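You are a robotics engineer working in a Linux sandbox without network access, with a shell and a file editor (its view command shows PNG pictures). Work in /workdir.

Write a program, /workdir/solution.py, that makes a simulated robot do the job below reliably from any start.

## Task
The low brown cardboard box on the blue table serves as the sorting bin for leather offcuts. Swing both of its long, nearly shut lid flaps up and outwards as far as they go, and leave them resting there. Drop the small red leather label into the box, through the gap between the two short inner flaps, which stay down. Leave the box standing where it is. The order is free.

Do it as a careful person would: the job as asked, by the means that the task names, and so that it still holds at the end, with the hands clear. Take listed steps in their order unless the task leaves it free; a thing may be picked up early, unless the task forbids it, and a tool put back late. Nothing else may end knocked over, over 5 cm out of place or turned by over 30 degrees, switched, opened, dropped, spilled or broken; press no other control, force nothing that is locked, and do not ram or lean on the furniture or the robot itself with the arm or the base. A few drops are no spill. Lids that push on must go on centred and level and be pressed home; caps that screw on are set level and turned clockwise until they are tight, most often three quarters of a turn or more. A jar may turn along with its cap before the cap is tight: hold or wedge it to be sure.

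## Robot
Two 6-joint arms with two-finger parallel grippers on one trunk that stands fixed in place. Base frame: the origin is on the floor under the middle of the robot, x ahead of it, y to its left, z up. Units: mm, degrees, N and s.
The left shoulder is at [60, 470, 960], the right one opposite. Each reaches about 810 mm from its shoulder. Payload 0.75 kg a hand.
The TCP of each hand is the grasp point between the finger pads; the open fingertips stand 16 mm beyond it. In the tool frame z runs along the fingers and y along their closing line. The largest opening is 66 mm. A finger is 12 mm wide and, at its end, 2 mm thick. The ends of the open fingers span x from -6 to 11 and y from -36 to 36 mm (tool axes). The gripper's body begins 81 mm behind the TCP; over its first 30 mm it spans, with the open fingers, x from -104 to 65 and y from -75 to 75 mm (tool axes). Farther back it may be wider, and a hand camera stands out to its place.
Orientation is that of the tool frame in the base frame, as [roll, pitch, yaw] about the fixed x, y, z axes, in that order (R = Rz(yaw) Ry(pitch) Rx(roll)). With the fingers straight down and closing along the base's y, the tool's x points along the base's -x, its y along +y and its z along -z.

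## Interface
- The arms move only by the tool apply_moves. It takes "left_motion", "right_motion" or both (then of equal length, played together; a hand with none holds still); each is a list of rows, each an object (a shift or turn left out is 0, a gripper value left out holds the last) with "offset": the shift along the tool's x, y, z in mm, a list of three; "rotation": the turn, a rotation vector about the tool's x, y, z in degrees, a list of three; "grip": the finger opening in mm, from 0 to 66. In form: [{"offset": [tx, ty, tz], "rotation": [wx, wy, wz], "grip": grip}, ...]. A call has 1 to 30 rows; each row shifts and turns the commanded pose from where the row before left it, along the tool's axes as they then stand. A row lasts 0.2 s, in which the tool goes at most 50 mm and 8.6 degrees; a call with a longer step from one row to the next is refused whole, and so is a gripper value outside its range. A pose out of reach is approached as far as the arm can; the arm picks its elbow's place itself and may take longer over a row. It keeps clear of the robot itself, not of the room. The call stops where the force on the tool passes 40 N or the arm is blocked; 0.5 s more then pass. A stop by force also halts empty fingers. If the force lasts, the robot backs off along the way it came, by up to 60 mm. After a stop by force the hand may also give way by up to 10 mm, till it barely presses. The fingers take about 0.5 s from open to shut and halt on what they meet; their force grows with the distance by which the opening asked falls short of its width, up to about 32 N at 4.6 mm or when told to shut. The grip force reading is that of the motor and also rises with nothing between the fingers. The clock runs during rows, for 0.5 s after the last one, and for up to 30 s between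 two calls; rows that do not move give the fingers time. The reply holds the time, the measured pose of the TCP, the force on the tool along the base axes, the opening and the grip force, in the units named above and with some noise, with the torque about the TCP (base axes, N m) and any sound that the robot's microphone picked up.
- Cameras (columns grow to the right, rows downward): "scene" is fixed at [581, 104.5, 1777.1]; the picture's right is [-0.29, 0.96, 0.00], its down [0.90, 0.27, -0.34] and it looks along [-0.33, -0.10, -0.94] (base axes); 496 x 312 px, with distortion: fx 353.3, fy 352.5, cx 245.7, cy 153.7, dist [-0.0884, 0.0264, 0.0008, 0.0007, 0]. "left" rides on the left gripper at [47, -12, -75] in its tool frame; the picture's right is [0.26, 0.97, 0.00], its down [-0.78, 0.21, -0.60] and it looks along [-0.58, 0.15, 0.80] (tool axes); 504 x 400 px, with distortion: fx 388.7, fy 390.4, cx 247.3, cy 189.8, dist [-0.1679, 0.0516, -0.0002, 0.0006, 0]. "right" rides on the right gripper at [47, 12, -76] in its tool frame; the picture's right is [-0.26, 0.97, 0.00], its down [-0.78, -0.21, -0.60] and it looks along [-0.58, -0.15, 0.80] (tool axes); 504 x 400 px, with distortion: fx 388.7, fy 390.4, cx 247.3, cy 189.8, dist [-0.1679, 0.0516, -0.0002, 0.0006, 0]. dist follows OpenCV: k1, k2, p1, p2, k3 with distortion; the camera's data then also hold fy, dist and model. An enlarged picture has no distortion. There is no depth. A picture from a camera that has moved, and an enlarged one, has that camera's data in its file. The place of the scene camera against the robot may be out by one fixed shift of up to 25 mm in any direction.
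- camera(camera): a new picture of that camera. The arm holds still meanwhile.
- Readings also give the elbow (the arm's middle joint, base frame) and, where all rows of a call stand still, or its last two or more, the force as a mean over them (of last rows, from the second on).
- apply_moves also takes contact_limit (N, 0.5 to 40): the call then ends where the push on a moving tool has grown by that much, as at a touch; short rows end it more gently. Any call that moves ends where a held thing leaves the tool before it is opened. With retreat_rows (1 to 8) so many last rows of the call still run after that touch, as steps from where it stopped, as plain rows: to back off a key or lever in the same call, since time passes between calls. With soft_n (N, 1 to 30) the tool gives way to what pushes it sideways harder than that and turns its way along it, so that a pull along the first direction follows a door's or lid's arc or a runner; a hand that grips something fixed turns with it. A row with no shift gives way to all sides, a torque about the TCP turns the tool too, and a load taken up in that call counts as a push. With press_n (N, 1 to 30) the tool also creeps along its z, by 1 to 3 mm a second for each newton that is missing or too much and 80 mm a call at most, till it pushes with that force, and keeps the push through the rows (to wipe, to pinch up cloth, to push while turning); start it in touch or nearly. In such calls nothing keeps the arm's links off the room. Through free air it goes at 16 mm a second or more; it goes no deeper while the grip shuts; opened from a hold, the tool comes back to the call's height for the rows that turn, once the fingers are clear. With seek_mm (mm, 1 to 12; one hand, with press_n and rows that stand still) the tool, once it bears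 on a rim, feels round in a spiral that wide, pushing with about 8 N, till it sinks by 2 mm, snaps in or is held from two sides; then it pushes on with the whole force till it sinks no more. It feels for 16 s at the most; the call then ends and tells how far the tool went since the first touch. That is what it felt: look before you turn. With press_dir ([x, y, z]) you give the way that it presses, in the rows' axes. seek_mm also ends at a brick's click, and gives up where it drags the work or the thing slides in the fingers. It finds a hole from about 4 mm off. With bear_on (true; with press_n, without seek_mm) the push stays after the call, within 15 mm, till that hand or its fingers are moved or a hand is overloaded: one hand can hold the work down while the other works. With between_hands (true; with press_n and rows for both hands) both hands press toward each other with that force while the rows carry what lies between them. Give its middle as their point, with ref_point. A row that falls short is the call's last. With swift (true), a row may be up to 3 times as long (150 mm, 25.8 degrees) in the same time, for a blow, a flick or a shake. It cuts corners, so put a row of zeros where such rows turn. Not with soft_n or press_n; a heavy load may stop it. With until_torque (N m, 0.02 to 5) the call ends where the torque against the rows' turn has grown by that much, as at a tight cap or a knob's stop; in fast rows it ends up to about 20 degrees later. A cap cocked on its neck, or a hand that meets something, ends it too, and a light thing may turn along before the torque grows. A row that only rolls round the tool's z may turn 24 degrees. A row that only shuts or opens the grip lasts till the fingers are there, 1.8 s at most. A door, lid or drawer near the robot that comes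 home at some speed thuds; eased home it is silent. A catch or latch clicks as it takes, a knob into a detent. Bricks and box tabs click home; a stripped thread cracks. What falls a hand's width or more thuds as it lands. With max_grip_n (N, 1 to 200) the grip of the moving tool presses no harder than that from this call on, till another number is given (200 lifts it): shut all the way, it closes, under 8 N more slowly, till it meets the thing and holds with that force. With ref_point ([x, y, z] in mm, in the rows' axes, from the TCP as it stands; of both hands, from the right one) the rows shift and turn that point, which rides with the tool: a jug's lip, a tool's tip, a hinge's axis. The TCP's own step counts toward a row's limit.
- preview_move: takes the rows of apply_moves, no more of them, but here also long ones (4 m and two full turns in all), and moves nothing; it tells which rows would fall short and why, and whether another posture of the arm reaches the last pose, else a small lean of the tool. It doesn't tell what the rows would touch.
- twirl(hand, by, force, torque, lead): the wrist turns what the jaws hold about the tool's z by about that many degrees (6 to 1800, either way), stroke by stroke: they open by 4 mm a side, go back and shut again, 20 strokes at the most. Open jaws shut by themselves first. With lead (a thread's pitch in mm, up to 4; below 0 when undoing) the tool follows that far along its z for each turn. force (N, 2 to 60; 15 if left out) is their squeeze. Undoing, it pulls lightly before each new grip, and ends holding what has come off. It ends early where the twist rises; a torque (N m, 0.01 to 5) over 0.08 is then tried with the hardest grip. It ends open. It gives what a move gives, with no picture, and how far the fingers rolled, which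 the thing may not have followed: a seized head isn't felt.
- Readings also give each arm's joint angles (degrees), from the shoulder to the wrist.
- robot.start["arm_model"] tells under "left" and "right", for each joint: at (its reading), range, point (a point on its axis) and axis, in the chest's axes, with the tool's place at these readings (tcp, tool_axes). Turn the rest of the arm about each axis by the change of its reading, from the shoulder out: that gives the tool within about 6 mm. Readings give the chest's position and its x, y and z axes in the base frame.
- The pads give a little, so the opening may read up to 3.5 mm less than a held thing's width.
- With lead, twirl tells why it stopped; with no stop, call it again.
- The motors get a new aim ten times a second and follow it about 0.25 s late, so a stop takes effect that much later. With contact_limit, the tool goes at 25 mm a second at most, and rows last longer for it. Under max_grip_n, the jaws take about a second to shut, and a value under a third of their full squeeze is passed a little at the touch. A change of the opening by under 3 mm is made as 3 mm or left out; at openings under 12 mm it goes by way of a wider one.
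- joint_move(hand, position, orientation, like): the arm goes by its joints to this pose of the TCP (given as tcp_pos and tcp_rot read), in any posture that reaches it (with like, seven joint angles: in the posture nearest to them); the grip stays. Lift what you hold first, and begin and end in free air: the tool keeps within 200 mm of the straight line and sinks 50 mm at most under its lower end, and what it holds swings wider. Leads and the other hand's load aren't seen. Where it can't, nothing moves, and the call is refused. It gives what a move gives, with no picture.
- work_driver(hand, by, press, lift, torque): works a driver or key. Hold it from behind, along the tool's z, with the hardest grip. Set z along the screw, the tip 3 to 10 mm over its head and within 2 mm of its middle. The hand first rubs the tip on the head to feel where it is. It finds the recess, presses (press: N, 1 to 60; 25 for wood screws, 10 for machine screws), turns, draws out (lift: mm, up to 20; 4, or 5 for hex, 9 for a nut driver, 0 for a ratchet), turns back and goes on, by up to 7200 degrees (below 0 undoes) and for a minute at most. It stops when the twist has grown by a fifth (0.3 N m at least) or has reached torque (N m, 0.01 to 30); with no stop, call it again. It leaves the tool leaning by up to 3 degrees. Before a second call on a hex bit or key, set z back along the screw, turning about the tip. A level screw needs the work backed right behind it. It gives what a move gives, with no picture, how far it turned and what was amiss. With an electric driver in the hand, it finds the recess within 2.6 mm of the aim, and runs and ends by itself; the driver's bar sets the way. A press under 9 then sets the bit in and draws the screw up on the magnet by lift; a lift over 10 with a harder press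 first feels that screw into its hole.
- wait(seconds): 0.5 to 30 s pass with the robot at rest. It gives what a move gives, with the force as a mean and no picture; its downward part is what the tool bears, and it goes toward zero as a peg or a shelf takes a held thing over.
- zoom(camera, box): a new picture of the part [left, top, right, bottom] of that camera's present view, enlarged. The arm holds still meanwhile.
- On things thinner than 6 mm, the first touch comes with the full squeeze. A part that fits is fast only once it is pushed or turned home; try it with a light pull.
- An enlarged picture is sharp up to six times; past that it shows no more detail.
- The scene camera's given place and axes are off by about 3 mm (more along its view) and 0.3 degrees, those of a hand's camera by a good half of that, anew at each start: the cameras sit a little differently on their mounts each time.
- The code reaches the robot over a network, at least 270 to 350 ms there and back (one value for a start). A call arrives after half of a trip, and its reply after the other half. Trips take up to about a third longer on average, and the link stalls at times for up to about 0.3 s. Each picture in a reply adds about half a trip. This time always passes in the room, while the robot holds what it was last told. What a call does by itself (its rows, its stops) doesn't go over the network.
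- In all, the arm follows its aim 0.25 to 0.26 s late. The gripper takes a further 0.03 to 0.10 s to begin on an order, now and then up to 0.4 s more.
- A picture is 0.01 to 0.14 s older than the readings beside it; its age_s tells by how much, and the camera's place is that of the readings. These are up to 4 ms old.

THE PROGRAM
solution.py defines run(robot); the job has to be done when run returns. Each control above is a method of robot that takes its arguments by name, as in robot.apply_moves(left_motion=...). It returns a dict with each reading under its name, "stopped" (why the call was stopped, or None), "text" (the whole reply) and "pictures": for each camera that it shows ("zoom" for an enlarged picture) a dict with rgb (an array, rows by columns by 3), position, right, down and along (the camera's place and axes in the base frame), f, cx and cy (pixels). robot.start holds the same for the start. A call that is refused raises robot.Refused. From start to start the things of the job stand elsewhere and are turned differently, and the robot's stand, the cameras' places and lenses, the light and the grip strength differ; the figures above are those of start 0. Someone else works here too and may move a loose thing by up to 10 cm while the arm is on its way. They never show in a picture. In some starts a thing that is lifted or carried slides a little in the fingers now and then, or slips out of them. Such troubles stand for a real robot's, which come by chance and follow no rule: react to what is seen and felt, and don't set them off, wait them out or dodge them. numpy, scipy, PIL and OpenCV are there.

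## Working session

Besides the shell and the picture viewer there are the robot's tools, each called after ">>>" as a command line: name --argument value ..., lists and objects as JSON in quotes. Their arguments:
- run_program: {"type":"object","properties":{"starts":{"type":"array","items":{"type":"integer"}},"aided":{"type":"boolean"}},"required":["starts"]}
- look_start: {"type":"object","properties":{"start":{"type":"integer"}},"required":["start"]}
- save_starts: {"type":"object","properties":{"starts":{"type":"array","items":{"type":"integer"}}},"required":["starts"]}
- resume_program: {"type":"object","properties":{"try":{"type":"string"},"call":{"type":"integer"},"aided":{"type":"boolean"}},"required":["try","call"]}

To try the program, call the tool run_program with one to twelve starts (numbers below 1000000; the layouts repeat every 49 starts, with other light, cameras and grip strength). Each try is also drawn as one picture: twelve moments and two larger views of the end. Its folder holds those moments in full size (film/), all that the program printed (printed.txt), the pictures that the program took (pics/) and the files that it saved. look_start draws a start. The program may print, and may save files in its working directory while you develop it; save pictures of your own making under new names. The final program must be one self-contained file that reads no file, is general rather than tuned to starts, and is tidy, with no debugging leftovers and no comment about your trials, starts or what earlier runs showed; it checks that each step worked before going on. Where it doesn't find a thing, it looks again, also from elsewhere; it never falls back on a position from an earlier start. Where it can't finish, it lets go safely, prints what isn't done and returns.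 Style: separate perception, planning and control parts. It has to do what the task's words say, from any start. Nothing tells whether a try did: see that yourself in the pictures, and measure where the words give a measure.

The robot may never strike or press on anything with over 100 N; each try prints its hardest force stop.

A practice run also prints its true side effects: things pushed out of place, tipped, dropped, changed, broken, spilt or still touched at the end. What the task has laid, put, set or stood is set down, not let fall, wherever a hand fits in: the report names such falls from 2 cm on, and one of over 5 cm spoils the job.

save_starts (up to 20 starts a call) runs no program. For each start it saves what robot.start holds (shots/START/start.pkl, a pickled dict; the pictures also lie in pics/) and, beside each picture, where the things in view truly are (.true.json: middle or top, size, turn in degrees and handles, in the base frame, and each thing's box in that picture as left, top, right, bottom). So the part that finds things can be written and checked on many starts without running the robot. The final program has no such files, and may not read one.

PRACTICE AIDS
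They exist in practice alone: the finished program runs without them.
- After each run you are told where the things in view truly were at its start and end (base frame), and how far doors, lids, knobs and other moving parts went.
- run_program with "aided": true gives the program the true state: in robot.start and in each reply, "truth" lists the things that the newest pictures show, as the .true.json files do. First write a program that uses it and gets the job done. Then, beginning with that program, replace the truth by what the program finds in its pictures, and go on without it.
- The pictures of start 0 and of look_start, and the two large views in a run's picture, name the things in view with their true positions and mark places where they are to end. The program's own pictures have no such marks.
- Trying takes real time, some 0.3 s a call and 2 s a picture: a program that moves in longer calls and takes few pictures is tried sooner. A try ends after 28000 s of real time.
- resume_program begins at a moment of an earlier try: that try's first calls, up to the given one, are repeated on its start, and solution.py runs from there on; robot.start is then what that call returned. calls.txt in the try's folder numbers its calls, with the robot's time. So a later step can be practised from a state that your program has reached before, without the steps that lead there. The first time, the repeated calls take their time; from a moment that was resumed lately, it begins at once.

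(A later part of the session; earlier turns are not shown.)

View /workdir/tmp/m1.png

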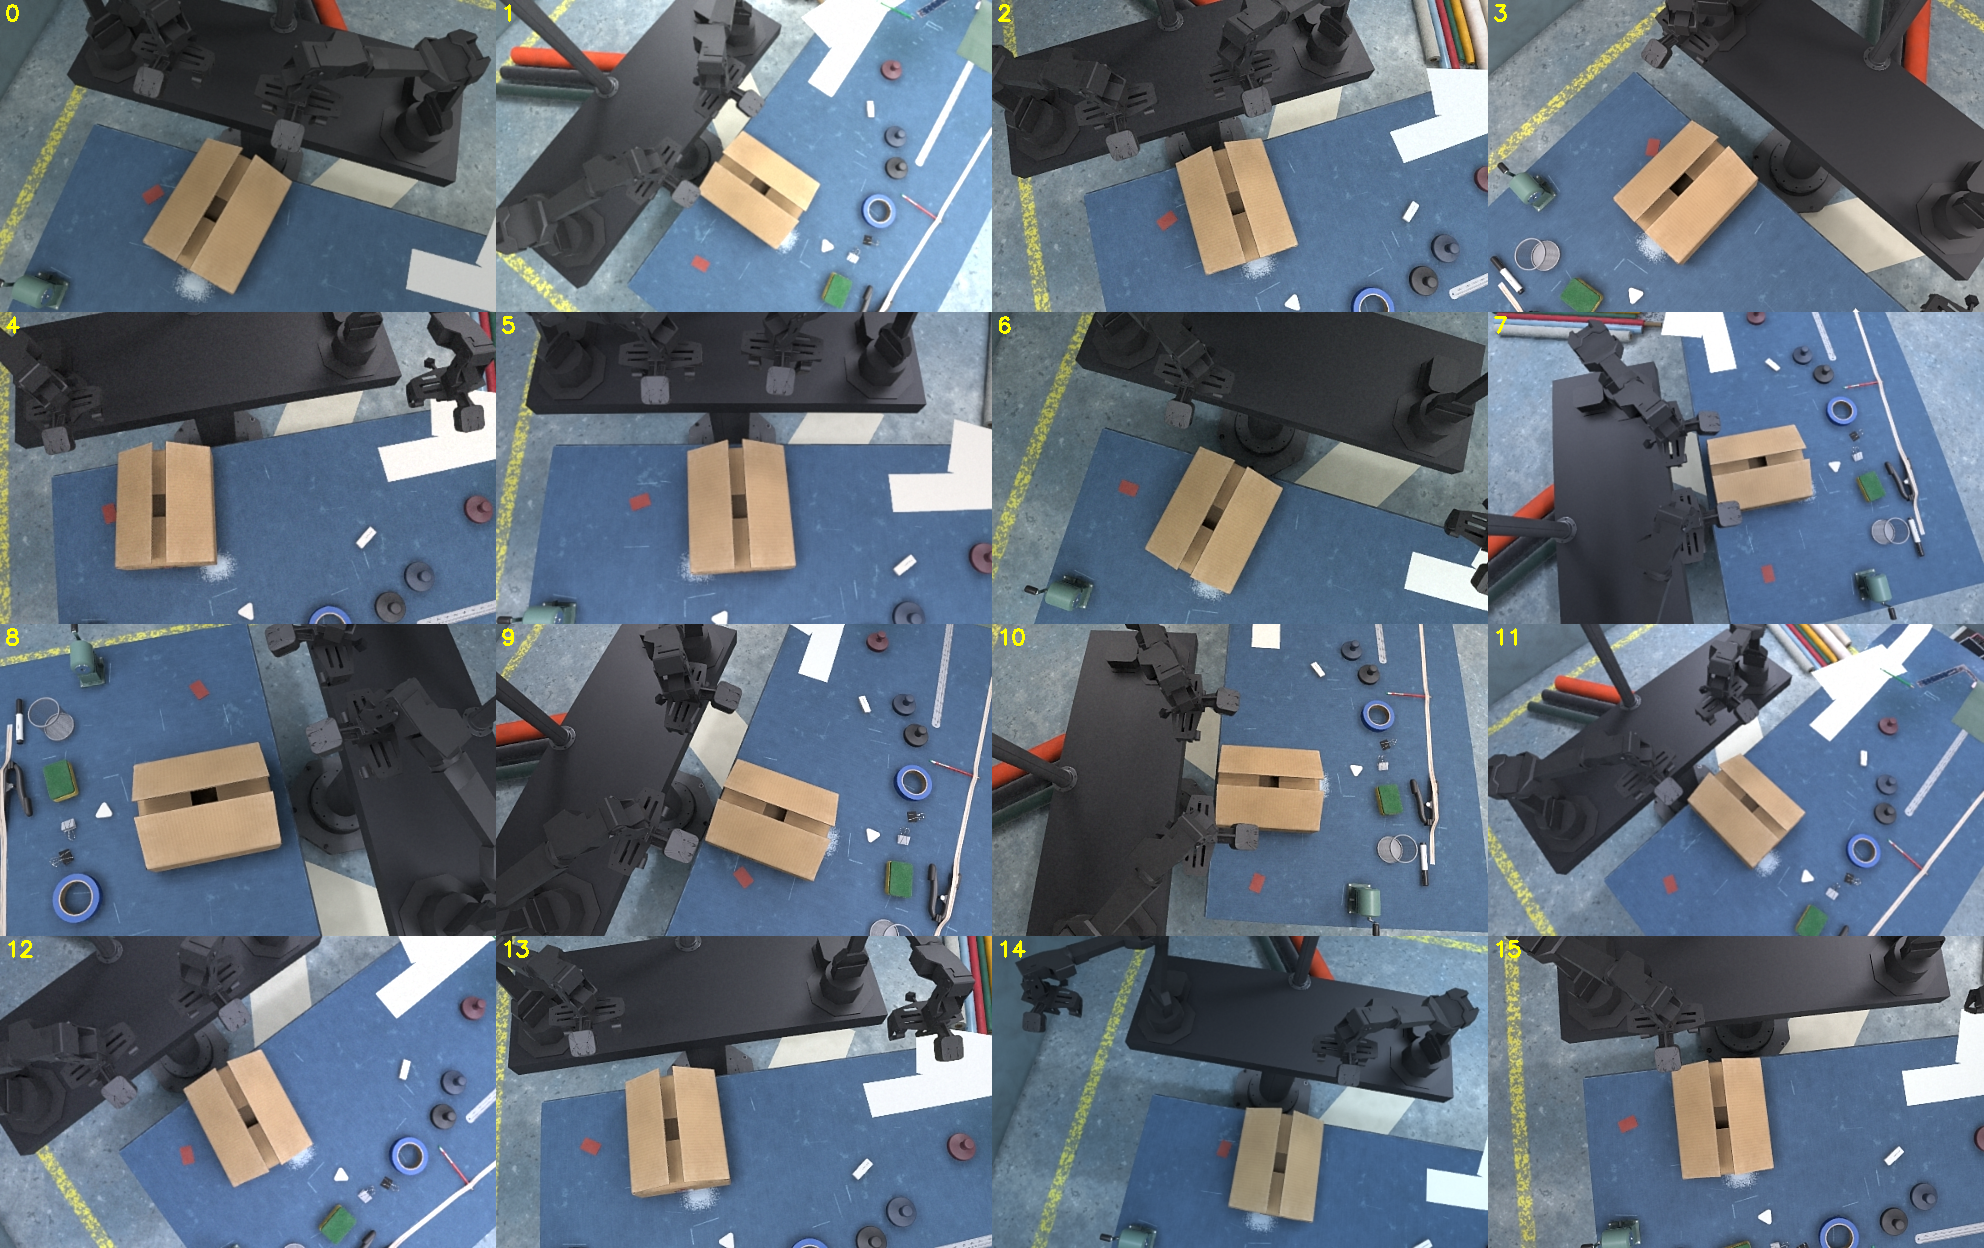

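View /workdir/tmp/m2.png

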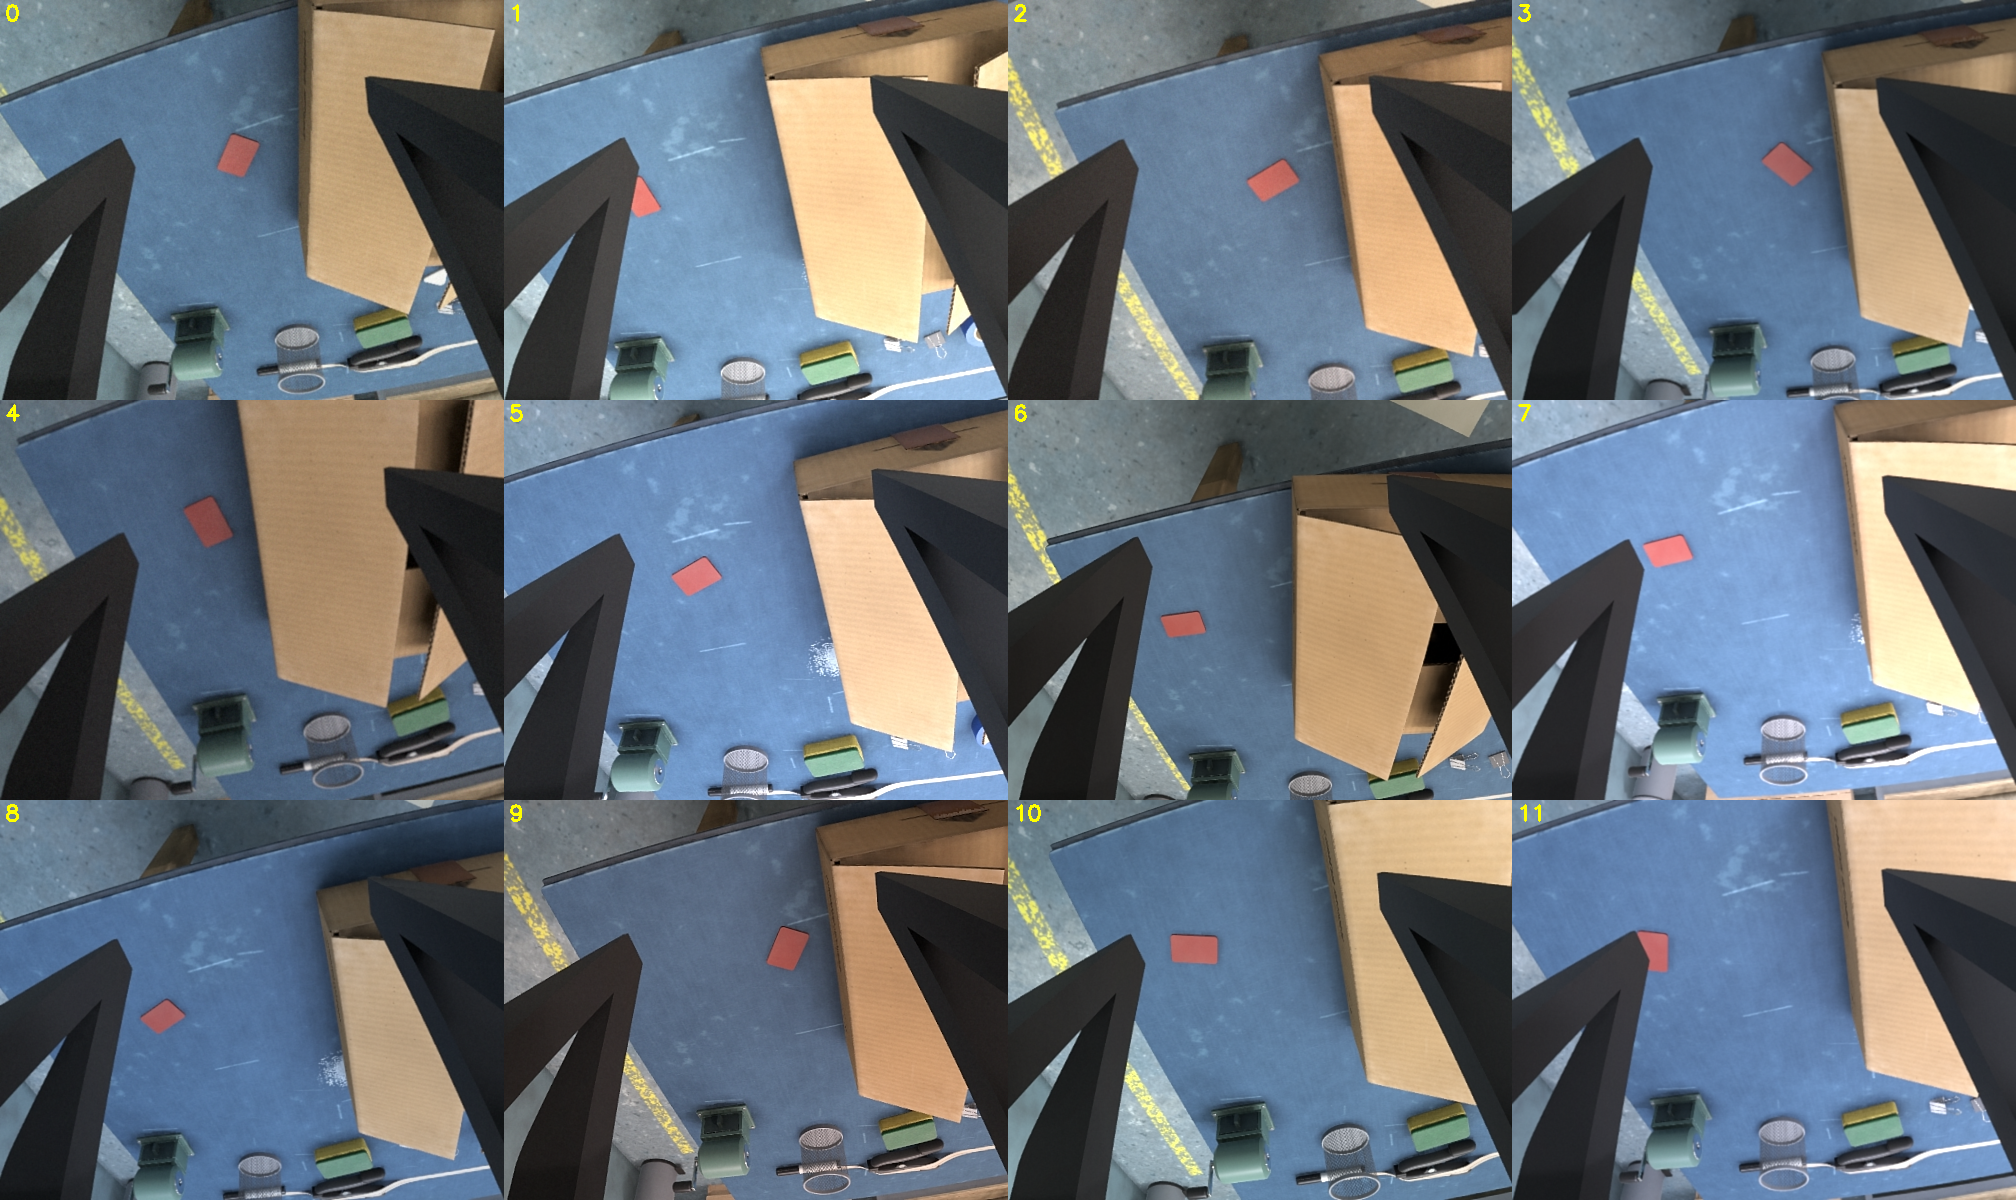

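```bash
cd /workdir; cat > solution.py <<'E'
import numpy as np, pickle, time
from scipy.spatial.transform import Rotation as Rot

def Rm(rpy): return Rot.from_euler('xyz', rpy, degrees=True).as_matrix()
def down(yaw): return Rot.from_euler('z', yaw, degrees=True).as_matrix() @ np.diag([-1.,1,-1])
LOG=[]
class Arm:
    def __init__(s, robot, side):
        s.r=robot; s.side=side; s.last=robot.start
        s.p=np.array(robot.start[side+'_tcp_pos']); s.R=Rm(robot.start[side+'_tcp_rot'])
    def rows(s,p,R,step=30,turn=7,grip=None):
        rv=Rot.from_matrix(s.R.T@R).as_rotvec(degrees=True); d=np.array(p)-s.p
        n=int(max(1,np.ceil(np.linalg.norm(d)/step),np.ceil(np.linalg.norm(rv)/turn)))
        out=[]
        for i in range(n):
            row={'offset':list(map(float,s.R.T@d/n)),'rotation':list(map(float,rv/n))}
            if grip is not None: row['grip']=grip
            out.append(row); s.R=s.R@Rot.from_rotvec(rv/n,degrees=True).as_matrix()
        s.p=np.array(p,float); return out
    def go(s,p,R,step=30,grip=None,**kw):
        r=s.r.apply_moves(**{s.side+'_motion':s.rows(p,R,step,grip=grip)},**kw); s.last=r; LOG.append(r)
        e=Rot.from_matrix(Rm(r[s.side+'_tcp_rot'])@s.R.T).as_rotvec(degrees=True)
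        print('t',r['time'],'cmd',s.p.round(1),'err',(np.array(r[s.side+'_tcp_pos'])-s.p).round(1),e.round(1),'F',r[s.side+'_ft_force'],'gap',r[s.side+'_finger_gap'],r['stopped'],list(r['pictures']))
        return r
def run(robot):
    T={t['name']:t for t in robot.start['truth']}
    print(type(robot.start['truth']), T)
    a=Arm(robot,'right')
    L=np.array(T['red leather label']['centre'])
    r=a.go(L+[0,0,250],down(0)); print(r['text']); print(r.keys())
    r=a.go(a.p,a.R)
    r=a.go(a.p,a.R)
    r=a.go(L+[0,0,150],down(0))
    r=a.go(L+[0,0,80],down(0))
    LOG.append(robot.camera(camera='right'))
    LOG.append(robot.camera(camera='scene'))
    c=robot.start['pictures']['scene']
    d=a.p+[0,0,40]-c['position']; u=c['cx']+c['f']*d@c['right']/(d@c['along']); v=c['cy']+c['f']*d@c['down']/(d@c['along'])
    r=robot.zoom(camera='scene',box=[int(u-60),int(v-50),int(u+60),int(v+50)]); LOG.append(r); print(r['text']); print({k:(v if k!='rgb' else v.shape) for k,v in r['pictures']['zoom'].items()})
    r=a.go(L+[0,0,50],down(0),grip=48)
    r=a.go(L+[0,0,0],down(0),contact_limit=4); print(r['text'])
    r=a.go(a.p,a.R)
    r=robot.wait(seconds=1); print(r['text'])
    r=robot.apply_moves(right_motion=[{'offset':[0,0,-30]}]*2); print(r['text']); LOG.append(r)
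    r=robot.preview_move(right_motion=[{'offset':[-600,0,0]}]); print(r)
    pickle.dump(LOG,open('log.pkl','wb'))
E
```

```text
(no output)
```

>>> run_program --starts '[1]' --aided true

```text
start 1: the program crashed; ended at 10 s after 8 calls; force stops 0; side effects: none; picture: runs/004_start1/film.png
truly, at the start (base frame, mm): cardboard box front flap middle [470.0, -53.0, 947.0], turned to -60.3 degrees (shut -90.0, open 60.0); cardboard box back flap middle [470.0, 86.0, 947.0], turned to -60.3 degrees (shut -90.0, open 60.0); red leather label middle [458.0, -293.0, 821.0], turned 8.0 degrees; cardboard box middle [470.0, 17.0, 866.0], turned 0.0 degrees; cardboard box left flap middle [379.0, 17.0, 912.0], turned to -90.0 degrees (shut -90.0, open 60.0); cardboard box right flap middle [561.0, 17.0, 912.0], turned to -90.0 degrees (shut -90.0, open 60.0)
truly, at the end (base frame, mm): cardboard box front flap middle [470.0, -53.0, 947.0], turned to -60.3 degrees (shut -90.0, open 60.0); cardboard box back flap middle [470.0, 86.0, 947.0], turned to -60.3 degrees (shut -90.0, open 60.0); red leather label middle [458.0, -293.0, 821.0], turned 8.0 degrees; cardboard box middle [470.0, 17.0, 866.0], turned 0.0 degrees; cardboard box left flap middle [379.0, 17.0, 912.0], turned to -90.0 degrees (shut -90.0, open 60.0); cardboard box right flap middle [561.0, 17.0, 912.0], turned to -90.0 degrees (shut -90.0, open 60.0); pen pot middle [870.0, -260.0, 869.0], turned -90.0 degrees; white marking chalk middle [772.0, 1.0, 823.0], turned -65.0 degrees
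truly, parts that move: cardboard box front flap turns from -90 (shut) to 60 (open) degrees: -60.3 at the start, -60.3 to -60.3 on the way, -60.3 at the end; cardboard box back flap turns from -90 (shut) to 60 (open) degrees: -60.3 at the start, -60.3 to -60.3 on the way, -60.3 at the end; cardboard box left flap turns from -90 (shut) to 60 (open) degrees: -90 at the start, -90 to -90 on the way, -90 at the end; cardboard box right flap turns from -90 (shut) to 60 (open) degrees: -90 at the start, -90 to -90 on the way, -90 at the end; sharpener crank turns from 0 (shut) to 360 (open) degrees: 0 at the start, 0 to 0 on the way, 0 at the end; shavings box slides from 0 (shut) to 40 (open) mm: 0 at the start, 0 to 0 on the way, 0 at the end
.0, 17.0, 912.0], 'now': -90.0, 'shut_open': [-90.0, 60.0]}}
t 2.7 cmd [ 458. -293. 1071.] err [-5.  -0.6 -0.5] [0.4 0.6 0.1] F [-17.3, -6.5, -8.2] gap 66.1 None []
time: 2.7
left_tcp_pos: [264.6, 118.5, 1138.5]
left_tcp_rot: [179.5, -0.2, 179.9]
left_ft_force: [-3.4, 8.6, -8.2]
left_wrist_torque: [-0.31, -0.15, -0.03]
left_finger_gap: 66.1
left_gripper_force: 0.1
left_joint angles: [59.8, 13.1, 0.0, 57.6, 0.0, 110.0, 59.7]
left_elbow: [123.0, 361.0, 1239.0]
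right_tcp_pos: [453.0, -293.6, 1070.5]
right_tcp_rot: [179.6, -0.6, -179.9]
right_ft_force: [-17.3, -6.5, -8.2]
right_wrist_torque: [-0.26, 0.37, -0.05]
right_finger_gap: 66.1
right_gripper_force: 0.1
right_joint angles: [23.9, 14.8, 0.0, 68.4, 0.6, 97.2, 23.9]
right_elbow: [182.9, -416.1, 1235.0]
right joints allow a turn about the tool's z of: [150.0, -190.0]
chest position: [-0.1, 0.1, 959.9]
chest axes: [[1.0, 0.0, 0.0], [0.0, 1.0, 0.0], [0.0, 0.0, 1.0]]
dict_keys(['stopped', 'text', 'time', 'left_tcp_pos', 'left_tcp_rot', 'left_ft_force', 'left_wrist_torque', 'left_finger_gap', 'left_gripper_force', 'left_joint angles', 'left_elbow', 'right_tcp_pos', 'right_tcp_rot', 'right_ft_force', 'right_wrist_torque', 'right_finger_gap', 'right_gripper_force', 'right_joint angles', 'right_elbow', "right joints allow a turn about the tool's z of", 'chest position', 'chest axes', 'truth', 'pictures'])
t 3.8 cmd [ 458. -293. 1071.] err [-4.  -0.8 -0.6] [0.4 0.5 0.1] F [-17.6, -6.8, -7.3] gap 66.1 None []
t 5.0 cmd [ 458. -293. 1071.] err [-3.7 -0.8 -0.5] [0.5 0.5 0.1] F [-16.1, -7.4, -7.4] gap 66.1 None []
t 6.7 cmd [ 458. -293.  971.] err [-0.1 -0.3  6.2] [ 0.8 -0.3  0.1] F [2.3, 1.7, 6.9] gap 66.1 None []
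t 8.3 cmd [ 458. -293.  901.] err [1.7 0.4 6.2] [ 0.8 -0.3 -0.1] F [3.0, 0.3, 6.6] gap 66.1 None []
Traceback (most recent call last):
  File "solution.py", line 39, in run
    r=robot.zoom(camera='scene',box=[int(u-60),int(v-50),int(u+60),int(v+50)]); LOG.append(r); print(r['text']); print({k:(v if k!='rgb' else v.shape) for k,v in r['pictures']['zoom'].items()})
Refused: 317 is not a number from 0 to 312
```

```bash
cd /workdir; python3 - <<'E'
s=open('solution.py').read()
s=s.replace("    r=robot.zoom(camera='scene',box=[int(u-60)","    u=np.clip(u,60,436); v=np.clip(v,50,262)\n    r=robot.zoom(camera='scene',box=[int(u-60)").replace("print(type(robot.start['truth']), T)","")
open('solution.py','w').write(s)
E
ls -R runs | head -40; cat runs/004_start1/calls.txt | cut -c1-200
```

```text
runs:
004_start1

runs/004_start1:
calls.txt
film
film.png
pics
printed.txt
solution.py

runs/004_start1/film:
00_0s.png
01_0s.png
02_5s.png
03_5s.png
04_5s.png
05_5s.png
06_9s.png
07_9s.png
08_9s.png
09_9s.png
10_10s.png
11_10s.png

runs/004_start1/pics:
000_left.json
000_left.png
000_right.json
000_right.png
000_scene.json
000_scene.png
007_right.json
007_right.png
008_scene.json
008_scene.png
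1 2.7 s apply_moves
2 3.8 s apply_moves
3 5.0 s apply_moves
4 6.7 s apply_moves
5 8.3 s apply_moves
6 8.8 s camera
7 9.3 s camera
```

>>> run_program --starts '[10]' --aided true

```text
start 10: the program ran to its end; ended at 18 s after 14 calls; force stops 0; side effects: none; picture: runs/005_start10/film.png
truly, at the start (base frame, mm): cardboard box front flap middle [468.0, -68.0, 947.0], turned to -60.3 degrees (shut -90.0, open 60.0); cardboard box back flap middle [468.0, 70.0, 947.0], turned to -60.3 degrees (shut -90.0, open 60.0); red leather label middle [453.0, -285.0, 821.0], turned 72.0 degrees; cardboard box middle [468.0, 1.0, 866.0], turned 0.0 degrees; cardboard box left flap middle [377.0, 1.0, 912.0], turned to -90.0 degrees (shut -90.0, open 60.0); cardboard box right flap middle [559.0, 1.0, 912.0], turned to -90.0 degrees (shut -90.0, open 60.0)
truly, at the end (base frame, mm): cardboard box front flap middle [468.0, -68.0, 947.0], turned to -60.3 degrees (shut -90.0, open 60.0); cardboard box back flap middle [468.0, 70.0, 947.0], turned to -60.3 degrees (shut -90.0, open 60.0); red leather label middle [453.0, -285.0, 821.0], turned 72.0 degrees; cardboard box middle [468.0, 1.0, 866.0], turned 0.0 degrees; cardboard box left flap middle [377.0, 1.0, 912.0], turned to -90.0 degrees (shut -90.0, open 60.0); cardboard box right flap middle [559.0, 1.0, 912.0], turned to -90.0 degrees (shut -90.0, open 60.0); shavings box middle [764.0, -315.0, 844.0], slid to 0.0 (shut 0.0, open 40.0); sharpener crank middle [770.0, -376.0, 932.0], turned to 0.0 degrees (shut 0.0, open 360.0); pen pot middle [870.0, -160.0, 869.0], turned -90.0 degrees
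truly, parts that move: cardboard box front flap turns from -90 (shut) to 60 (open) degrees: -60.3 at the start, -60.3 to -60.3 on the way, -60.3 at the end; cardboard box back flap turns from -90 (shut) to 60 (open) degrees: -60.3 at the start, -60.3 to -60.3 on the way, -60.3 at the end; cardboard box left flap turns from -90 (shut) to 60 (open) degrees: -90 at the start, -90 to -90 on the way, -90 at the end; cardboard box right flap turns from -90 (shut) to 60 (open) degrees: -90 at the start, -90 to -90 on the way, -90 at the end; sharpener crank turns from 0 (shut) to 360 (open) degrees: 0 at the start, 0 to 0 on the way, 0 at the end; shavings box slides from 0 (shut) to 40 (open) mm: 0 at the start, 0 to 0 on the way, 0 at the end
.1, 885.6]
right_tcp_rot: [-179.8, -1.2, -179.9]
right_ft_force: [-1.6, -0.7, -8.1]
right_wrist_torque: [0.08, -0.25, 0.06]
right_finger_gap: 48.0
right_gripper_force: 0.0
right_joint angles: [25.3, 21.8, 0.0, 94.2, 0.4, 65.1, 25.0]
right_elbow: [211.0, -399.0, 1216.1]
right joints allow a turn about the tool's z of: [150.0, -200.0]
chest position: [-0.1, -0.1, 960.0]
chest axes: [[1.0, 0.0, 0.0], [0.0, 1.0, 0.0], [0.0, 0.0, 1.0]]
{'stopped': None, 'text': 'right hand would fall short: row 1 (row 1: the arm is stretched; short by 434.0 mm and 0.0 degrees; no clear posture reaches the last pose from here)', 'right hand would fall short': 'row 1 (row 1: the arm is stretched; short by 434.0 mm and 0.0 degrees; no clear posture reaches the last pose from here)', 'truth': [{'name': 'cardboard box front flap', 'centre': [468.0, -68.0, 947.0], 'handles': [[468.0, -21.0, 974.0]], 'moves': 'turns', 'axis': [1.0, 0.0, 0.0], 'pivot': [468.0, -121.0, 917.0], 'now': -60.3, 'shut_open': [-90.0, 60.0]}, {'name': 'cardboard box back flap', 'centre': [468.0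, 70.0, 947.0], 'handles': [[468.0, 23.0, 974.0]], 'moves': 'turns', 'axis': [-1.0, 0.0, 0.0], 'pivot': [468.0, 123.0, 917.0], 'now': -60.3, 'shut_open': [-90.0, 60.0]}, {'name': 'red leather label', 'centre': [453.0, -285.0, 821.0], 'size': [54.0, 36.0, 3.0], 'yaw': 72.0, 'tilt': 0, 'foot_top_z': [820.0, 823.0]}, {'name': 'cardboard box', 'centre': [468.0, 1.0, 866.0], 'size': [308.0, 248.0, 92.0], 'yaw': 0.0, 'tilt': 0, 'foot_top_z': [820.0, 912.0]}, {'name': 'cardboard box left flap', 'centre': [377.0, 1.0, 912.0], 'handles': [[432.0, 1.0, 912.0]], 'moves': 'turns', 'axis': [0.0, -1.0, 0.0], 'pivot': [316.0, 1.0, 912.0], 'now': -90.0, 'shut_open': [-90.0, 60.0]}, {'name': 'cardboard box right flap', 'centre': [559.0, 1.0, 912.0], 'handles': [[504.0, 1.0, 912.0]], 'moves': 'turns', 'axis': [0.0, 1.0, 0.0], 'pivot': [620.0, 1.0, 912.0], 'now': -90.0, 'shut_open': [-90.0, 60.0]}, {'name': 'shavings box', 'centre': [764.0, -315.0, 844.0], 'handles': [[734.0, -315.0, 849.0]], 'moves': 'slides', 'axis': [-1.0, 0.0, 0.0], 'now': 0.0, 'shut_open': [0.0, 40.0]}, {'name': 'sharpener crank', 'centre': [770.0, -376.0, 932.0], 'handles': [[770.0, -384.0, 942.0]], 'moves': 'turns', 'axis': [0.0, -1.0, 0.0], 'pivot': [770.0, -360.0, 898.0], 'now': 0.0, 'shut_open': [0.0, 360.0]}, {'name': 'pen pot', 'centre': [870.0, -160.0, 869.0], 'size': [80.0, 80.0, 98.0], 'yaw': -90.0, 'tilt': 0, 'foot_top_z': [820.0, 918.0]}], 'pictures': {}}
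```

```bash
cd /workdir; grep -v -E "^(left_|chest|right_(elbow|joint|wrist|gripper)|right joints|dict_keys)" runs/005_start10/printed.txt | cut -c1-420; ls runs/005_start10 runs/005_start10/pics
```

```text
t 2.1 cmd [ 453. -285. 1071.] err [-6.  -1.1  3.2] [0.2 0.2 0.1] F [-17.1, -8.6, -9.4] gap 66.0 None []
time: 2.1
right_tcp_pos: [447.0, -286.1, 1074.2]
right_tcp_rot: [179.8, -0.2, -179.9]
right_ft_force: [-17.1, -8.6, -9.4]
right_finger_gap: 66.0
t 3.2 cmd [ 453. -285. 1071.] err [-5.1 -1.3  3.2] [0.3 0.2 0.1] F [-16.3, -6.8, -9.0] gap 66.0 None []
t 4.2 cmd [ 453. -285. 1071.] err [-4.8 -1.2  3.3] [0.3 0.1 0.1] F [-16.0, -6.6, -6.8] gap 66.0 None []
t 5.9 cmd [ 453. -285.  971.] err [1.  2.2 8.8] [ 0.7 -0.7  0.1] F [2.2, 1.4, 6.0] gap 66.0 None []
t 7.3 cmd [ 453. -285.  901.] err [-0.1  1.9  8.7] [ 0.7 -0.6  0. ] F [3.9, 1.6, 5.8] gap 66.0 None []
2.99 times; it has an f, cx and cy of its own
{'position': array([ 389.9, -208.3, 1828.8]), 'right': array([0.9982, 0.06  , 0.    ]), 'down': array([ 0.0581, -0.9667, -0.2492]), 'along': array([-0.015 ,  0.2487, -0.9685]), 'f': 932.7, 'cx': 182.4, 'cy': -175.3, 'age_s': 0.104, 'rgb': (312, 496, 3)}
t 10.5 cmd [ 453. -285.  871.] err [2.  2.8 8.9] [ 0.5 -0.4  0. ] F [3.0, 0.0, 6.4] gap 48.0 None []
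t 13.5 cmd [ 453. -285.  821.] err [ 2.9  3.2 18.6] [ 0.6 -0.6  0. ] F [-3.3, -0.4, -1.5] gap 47.8 stopped in row 2 (right hand): the force on the tool changed by as much as was asked; the commanded pose now lies on the row's line, as far along as the tool got []
time: 13.5
right_tcp_pos: [455.9, -281.8, 839.6]
right_tcp_rot: [179.4, 0.6, 180.0]
right_ft_force: [-3.3, -0.4, -1.5]
right_finger_gap: 47.8
stopped in row 2 (right hand): the force on the tool changed by as much as was asked; the commanded pose now lies on the row's line, as far along as the tool got
t 14.5 cmd [ 453. -285.  821.] err [ 2.6  3.1 18.8] [ 0.6 -0.5  0. ] F [-2.4, -0.3, -1.4] gap 48.0 None []
time: 16.4
right_tcp_pos: [455.6, -281.9, 839.8]
right_tcp_rot: [179.4, 0.5, 180.0]
right_ft_force: [-1.7, 0.4, -0.7]
right_mean force: [-2.11, -0.54, -1.24]
right_finger_gap: 48.0
time: 17.7
right_tcp_pos: [450.3, -284.1, 885.6]
right_tcp_rot: [-179.8, -1.2, -179.9]
right_ft_force: [-1.6, -0.7, -8.1]
right_finger_gap: 48.0
{'stopped': None, 'text': 'right hand would fall short: row 1 (row 1: the arm is stretched; short by 434.0 mm and 0.0 degrees; no clear posture reaches the last pose from here)', 'right hand would fall short': 'row 1 (row 1: the arm is stretched; short by 434.0 mm and 0.0 degrees; no clear posture reaches the last pose from here)', 'truth': [{'name': 'cardboard box front flap', 'centre': [468.0, -68.0, 947.0], 'handl
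runs/005_start10:
calls.txt
film
film.png
log.pkl
pics
printed.txt
solution.py

runs/005_start10/pics:
000_left.json
000_left.png
000_right.json
000_right.png
000_scene.json
000_scene.png
007_right.json
007_right.png
008_scene.json
008_scene.png
009_zoom.json
009_zoom.png
```

View /workdir/runs/005_start10/film.png

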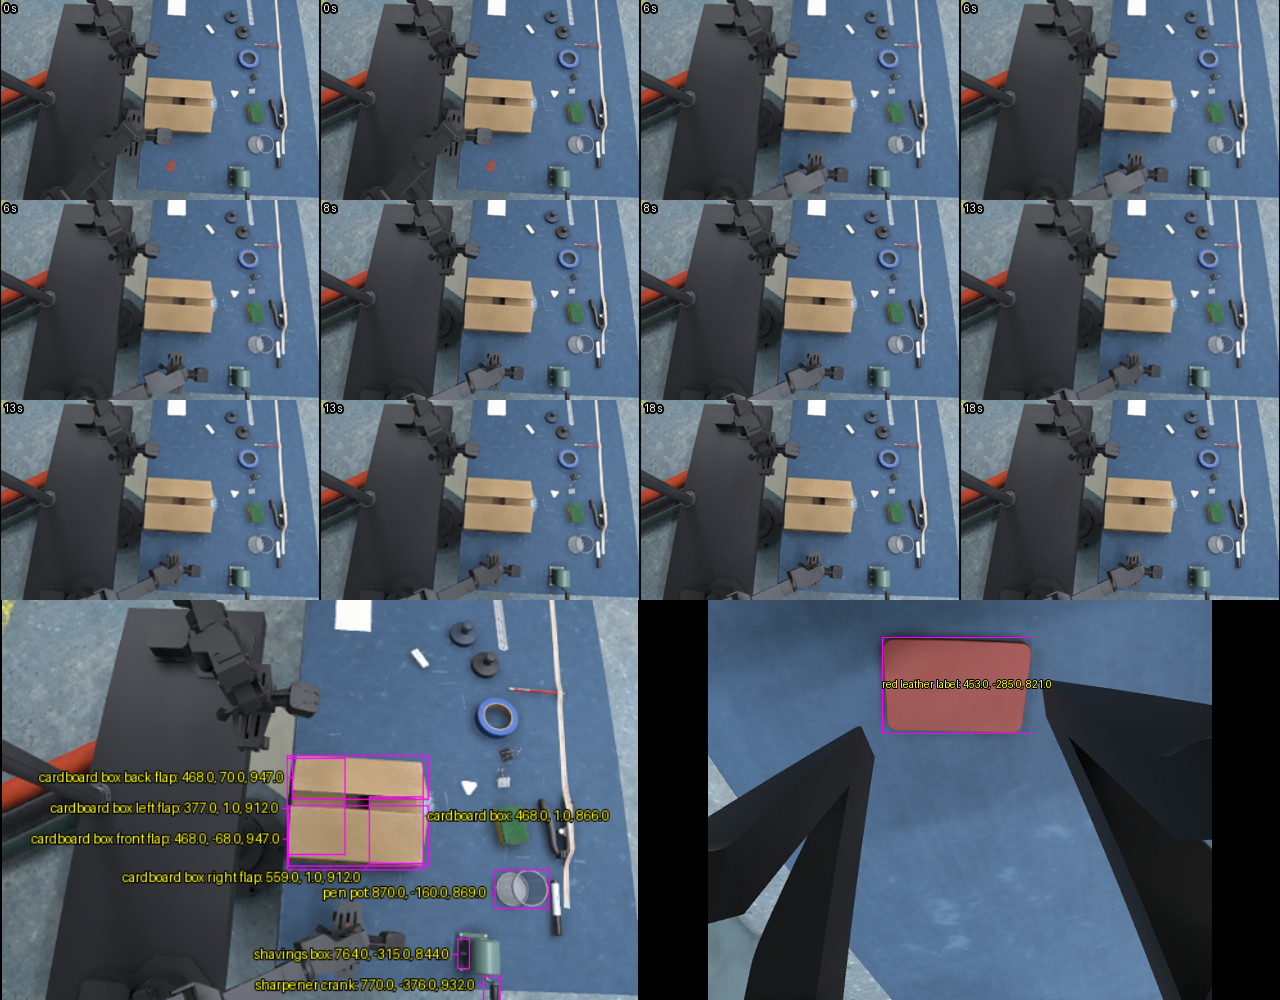

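```bash
cd /workdir; cat > dev.py <<'E'
import pickle,json,numpy as np,cv2
from scipy.spatial.transform import Rotation as Rot
def start(s): return pickle.load(open(f'shots/{s}/start.pkl','rb'))
def truth(s):
    T={}
    for c in ['scene','left','right']:
        for t in json.load(open(f'shots/{s}/pics/000_{c}.true.json'))['things']: T.setdefault(t['name'],t)
    return T
def loadpic(path):
    p=json.load(open(path+'.json'))
    for k in ['position','right','down','along','dist']:
        if k in p: p[k]=np.array(p[k],float)
    p['rgb']=cv2.imread(path+'.png')[...,::-1].copy(); return p
def proj(p,X):
    X=np.atleast_2d(X)-p['position']; z=X@p['along']; x=X@p['right']/z; y=X@p['down']/z
    if 'dist' in p:
        k1,k2,p1,p2,k3=p['dist']; r2=x*x+y*y; g=1+k1*r2+k2*r2*r2
        x,y=x*g+2*p1*x*y+p2*(r2+2*x*x),y*g+p1*(r2+2*y*y)+2*p2*x*y
    return np.c_[p['cx']+p['f']*x,p['cy']+p.get('fy',p['f'])*y]
def Rz(a): return Rot.from_euler('z',a,degrees=True).as_matrix()
def boxedges(T):
    b=T['cardboard box']; R=Rz(b['yaw']); c=np.array([*b['centre'][:2],820.]); E=[]
    def loop(P): 
        for i in range(len(P)): E.append((c+R@np.array(P[i]),c+R@np.array(P[(i+1)%len(P)])))
    for z in (0,92): loop([(154,124,z),(-154,124,z),(-154,-124,z),(154,-124,z)])
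    for s,n in ((-1,'front'),(1,'back')):
        a=np.radians(T[f'cardboard box {n} flap']['now']); y=s*(122+121*np.sin(a)); z=97+121*np.cos(a)
        loop([(152,s*122,97),(-152,s*122,97),(-152,y,z),(152,y,z)])
    for s in (-1,1): E.append((c+R@[s*30,-120,93],c+R@[s*30,120,93]))
    return E
def draw(p,E,k=2):
    im=cv2.resize(p['rgb'][...,::-1],None,fx=k,fy=k,interpolation=cv2.INTER_CUBIC)
    for a,b in E:
        P=proj(p,np.linspace(a,b,30)); cv2.polylines(im,[((P+.5)*k-.5).round().astype(np.int32)],False,(0,255,0),1)
    return im
def grid(ims,n,path):
    h=max(i.shape[0] for i in ims); w=max(i.shape[1] for i in ims)
    ims=[cv2.copyMakeBorder(i,0,h-i.shape[0],0,w-i.shape[1],cv2.BORDER_CONSTANT) for i in ims]
    while len(ims)%n: ims.append(ims[0]*0)
    cv2.imwrite(path,np.vstack([np.hstack(ims[i:i+n]) for i in range(0,len(ims),n)]))
E
python3 - <<'E'
from dev import *
ims=[]
for s,c in ((0,'right'),(0,'left'),(6,'right'),(1,'right'),(4,'right'),(10,'right')):
    ims.append(draw(start(s)['pictures'][c],boxedges(truth(s)),1))
for s in (0,5,8): ims.append(draw(start(s)['pictures']['scene'],boxedges(truth(s)),1))
grid(ims,3,'tmp/a.png')
for s in range(0,49):
    st=start(s); print(s,st['left_tcp_pos'],st['right_tcp_pos'],np.round(st['right_tcp_rot']),st['pictures']['scene']['position'],st['pictures']['scene']['f'],st['pictures']['right']['f'], st['chest position'][2])
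E
```

```text
0 [270.0, 107.6, 1137.0] [256.1, -136.6, 1138.5] [-180.   -0. -180.] [ 581.   104.5 1777.1] 353.3 388.7 959.9
1 [264.8, 118.3, 1138.1] [268.4, -110.6, 1137.8] [-179.   -0.  180.] [ 479.5  -95.2 1845.7] 293.5 388.7 959.9
2 [270.3, 106.4, 1138.0] [260.5, -127.7, 1137.5] [-179.   -0. -180.] [ 596.6   -3.  1789.1] 328.0 388.7 960.0
3 [397.0, 469.7, 1134.4] [297.6, -294.2, 1139.4] [-180.   -0. -180.] [ 585.2   96.1 1940.8] 389.5 388.7 960.0
4 [397.2, 469.9, 1135.0] [314.6, -276.7, 1138.7] [-180.   -0. -180.] [7.1000e+02 1.1000e+00 1.9015e+03] 389.5 388.7 960.0
5 [261.8, 124.5, 1137.7] [274.8, -93.2, 1137.6] [-179.   -0.  180.] [ 672.2   58.2 1803.6] 366.9 388.7 960.0
6 [396.7, 470.2, 1135.5] [257.6, -133.8, 1138.0] [-180.   -0.  180.] [ 540.8   22.8 1941.5] 389.5 388.7 959.9
7 [265.8, 117.0, 1137.3] [273.5, -95.1, 1137.8] [-180.   -0. -180.] [ 353.7 -131.8 1834.9] 287.8 388.7 960.0
8 [263.4, 122.7, 1137.9] [283.3, -63.2, 1136.8] [-179.   -0.  180.] [ 496.7  315.7 1793.3] 389.3 388.7 959.7
9 [275.0, 93.8, 1136.6] [298.1, -191.5, 1138.0] [-180.   -0. -180.] [ 481.8 -191.5 1785.1] 320.5 388.7 959.8
10 [272.3, 101.1, 1137.6] [309.0, -173.6, 1138.2] [-180.   -0. -180.] [ 389.9 -208.3 1828.8] 312.0 388.7 960.0
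11 [275.5, 91.2, 1137.4] [308.2, -174.2, 1138.6] [-180.   -0. -180.] [ 642.2 -215.5 1824.6] 285.2 388.7 960.0
12 [268.1, 111.5, 1137.5] [261.0, -126.0, 1138.0] [-180.   -0.  180.] [ 517.2    7.1 1799.2] 313.4 388.7 959.9
13 [396.8, 470.8, 1135.3] [287.0, -208.7, 1138.6] [-180.   -0.  180.] [ 736.4   43.6 1911.3] 389.5 388.7 959.9
14 [271.0, 104.4, 1137.1] [252.4, -657.7, 1127.3] [179.  -1. 180.] [ 665.1  -75.7 1945.4] 336.6 388.7 960.0
15 [300.8, 470.4, 1158.6] [271.4, -227.8, 1138.2] [-180.   -0.  180.] [ 492.1 -114.1 1985.3] 389.5 388.7 960.2
16 [270.7, 104.2, 1136.9] [260.7, -126.8, 1137.6] [-180.   -0.  180.] [ 476.1 -163.9 1812.6] 350.2 388.7 960.1
17 [276.9, 86.0, 1136.9] [283.4, -212.8, 1138.4] [-180.   -0. -180.] [ 415.8   38.4 1822.2] 387.1 388.7 960.0
18 [397.2, 470.2, 1134.8] [311.3, -279.8, 1138.7] [-180.   -0. -180.] [ 448.9 -134.8 1919.6] 343.6 388.7 960.1
19 [270.2, 107.5, 1137.3] [270.8, -103.5, 1137.2] [-179.   -0. -180.] [ 692.4  139.9 1748.9] 356.9 388.7 959.9
20 [397.1, 470.3, 1134.8] [296.7, -295.5, 1138.6] [-180.   -0.  180.] [ 633.4  -30.9 1959.4] 384.2 388.7 960.0
21 [260.7, 129.0, 1161.7] [275.2, -92.4, 1137.4] [-179.   -0. -180.] [ 614.  -165.8 2143. ] 389.5 388.7 960.0
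22 [266.5, 114.2, 1136.8] [261.3, -126.0, 1137.9] [-180.   -0. -180.] [ 374.1  190.  1814.6] 389.5 388.7 960.0
23 [300.4, 470.5, 1157.6] [291.0, -202.2, 1138.2] [-180.   -0.  180.] [ 572.6   84.3 1939.3] 384.9 388.7 960.2
24 [271.3, 103.7, 1137.2] [313.7, -164.3, 1138.0] [-180.   -0.  180.] [ 548.6  -99.3 1876.5] 305.1 388.7 959.9
25 [283.4, 64.9, 1136.8] [285.4, -210.2, 1138.3] [-180.   -0.  180.] [ 728.2 -223.1 1766.1] 301.6 388.7 959.8
26 [285.3, 59.2, 1136.6] [301.6, -185.5, 1138.2] [-180.   -0. -180.] [ 563.9  -54.2 1799.2] 366.2 388.7 960.2
27 [306.4, 177.5, 1138.4] [273.5, -96.1, 1136.8] [-179.   -0.  180.] [ 589.5  181.1 1827.4] 389.5 388.7 959.9
28 [284.3, 59.9, 1137.0] [305.9, -178.7, 1137.8] [-180.   -0. -180.] [ 574.1 -293.  1824.2] 339.7 388.7 960.0
29 [397.1, 469.4, 1134.7] [286.5, -209.4, 1138.1] [-179.   -0. -180.] [ 650.2   80.8 1964.2] 389.5 388.7 960.0
30 [283.1, 66.0, 1136.3] [297.5, -191.7, 1138.0] [-180.   -0. -180.] [ 597.4 -111.4 1810.3] 320.8 388.7 959.7
31 [285.2, 55.6, 1136.1] [302.3, -184.5, 1138.4] [-180.   -0. -180.] [ 571.2 -151.5 1853.2] 383.2 388.7 959.9
32 [278.1, 82.2, 1137.1] [230.2, -678.0, 1131.1] [179.  -1. 180.] [ 649.3  -98.7 1943.2] 314.7 388.7 960.0
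33 [397.0, 469.9, 1133.4] [302.9, -183.5, 1138.6] [-180.   -0. -180.] [ 570.   290.5 1936.3] 389.5 388.7 959.9
34 [266.3, 115.5, 1137.8] [307.3, -177.2, 1137.7] [-180.   -0. -180.] [ 647.7   44.8 1809.4] 361.6 388.7 959.9
35 [271.0, 104.2, 1137.6] [258.5, -131.4, 1138.2] [-180.   -0. -180.] [ 354.4    6.6 1793.5] 367.8 388.7 960.1
36 [308.3, 174.5, 1138.0] [270.9, -103.4, 1137.6] [-180.   -0. -180.] [ 374.7 -124.6 1813.8] 338.1 388.7 960.0
37 [397.2, 470.3, 1133.1] [271.0, -228.0, 1138.6] [-180.   -0.  180.] [ 695.8   17.7 1901.1] 389.5 388.7 959.9
38 [258.1, 133.3, 1137.3] [262.3, -123.8, 1159.4] [-179.   -0. -180.] [ 622.9  206.6 1771.5] 389.5 388.7 960.1
39 [396.8, 470.5, 1134.2] [277.8, -220.1, 1138.8] [-180.   -0. -180.] [ 525.8   59.7 1911. ] 389.5 388.7 960.0
40 [396.9, 470.0, 1135.1] [294.0, -297.3, 1139.1] [-180.   -0. -180.] [ 291.1   42.3 2320.4] 389.5 388.7 959.8
41 [276.7, 87.4, 1136.6] [257.8, -133.3, 1158.5] [-180.   -0. -180.] [ 525.8   21.3 1814.4] 341.5 388.7 959.9
42 [283.5, 63.3, 1136.5] [278.6, -218.9, 1138.2] [-180.   -0. -180.] [ 655.5 -116.8 1860.9] 367.1 388.7 960.1
43 [260.7, 128.6, 1137.9] [263.2, -120.9, 1138.2] [-180.   -0.  180.] [ 503.4   99.9 1819.5] 389.5 388.7 960.1
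44 [279.8, 78.0, 1136.9] [305.2, -179.4, 1137.7] [-180.   -0. -180.] [ 701.3   60.5 1811. ] 375.2 388.7 959.9
45 [274.7, 94.6, 1137.3] [265.5, -117.0, 1137.3] [-179.   -0. -180.] [ 636.1  -14.4 1816.1] 333.5 388.7 959.9
46 [396.9, 470.3, 1135.2] [283.6, -212.7, 1138.8] [-180.   -0.  180.] [ 110.3  158.  1859.1] 389.5 388.7 960.1
47 [397.1, 470.4, 1136.3] [311.6, -168.9, 1138.3] [-180.   -0.  180.] [ 665.9   77.5 1922.2] 358.2 388.7 959.9
48 [272.4, 101.0, 1137.6] [262.8, -122.2, 1138.0] [-180.   -0. -180.] [ 480.9 -132.4 1788.7] 352.9 388.7 960.1
```

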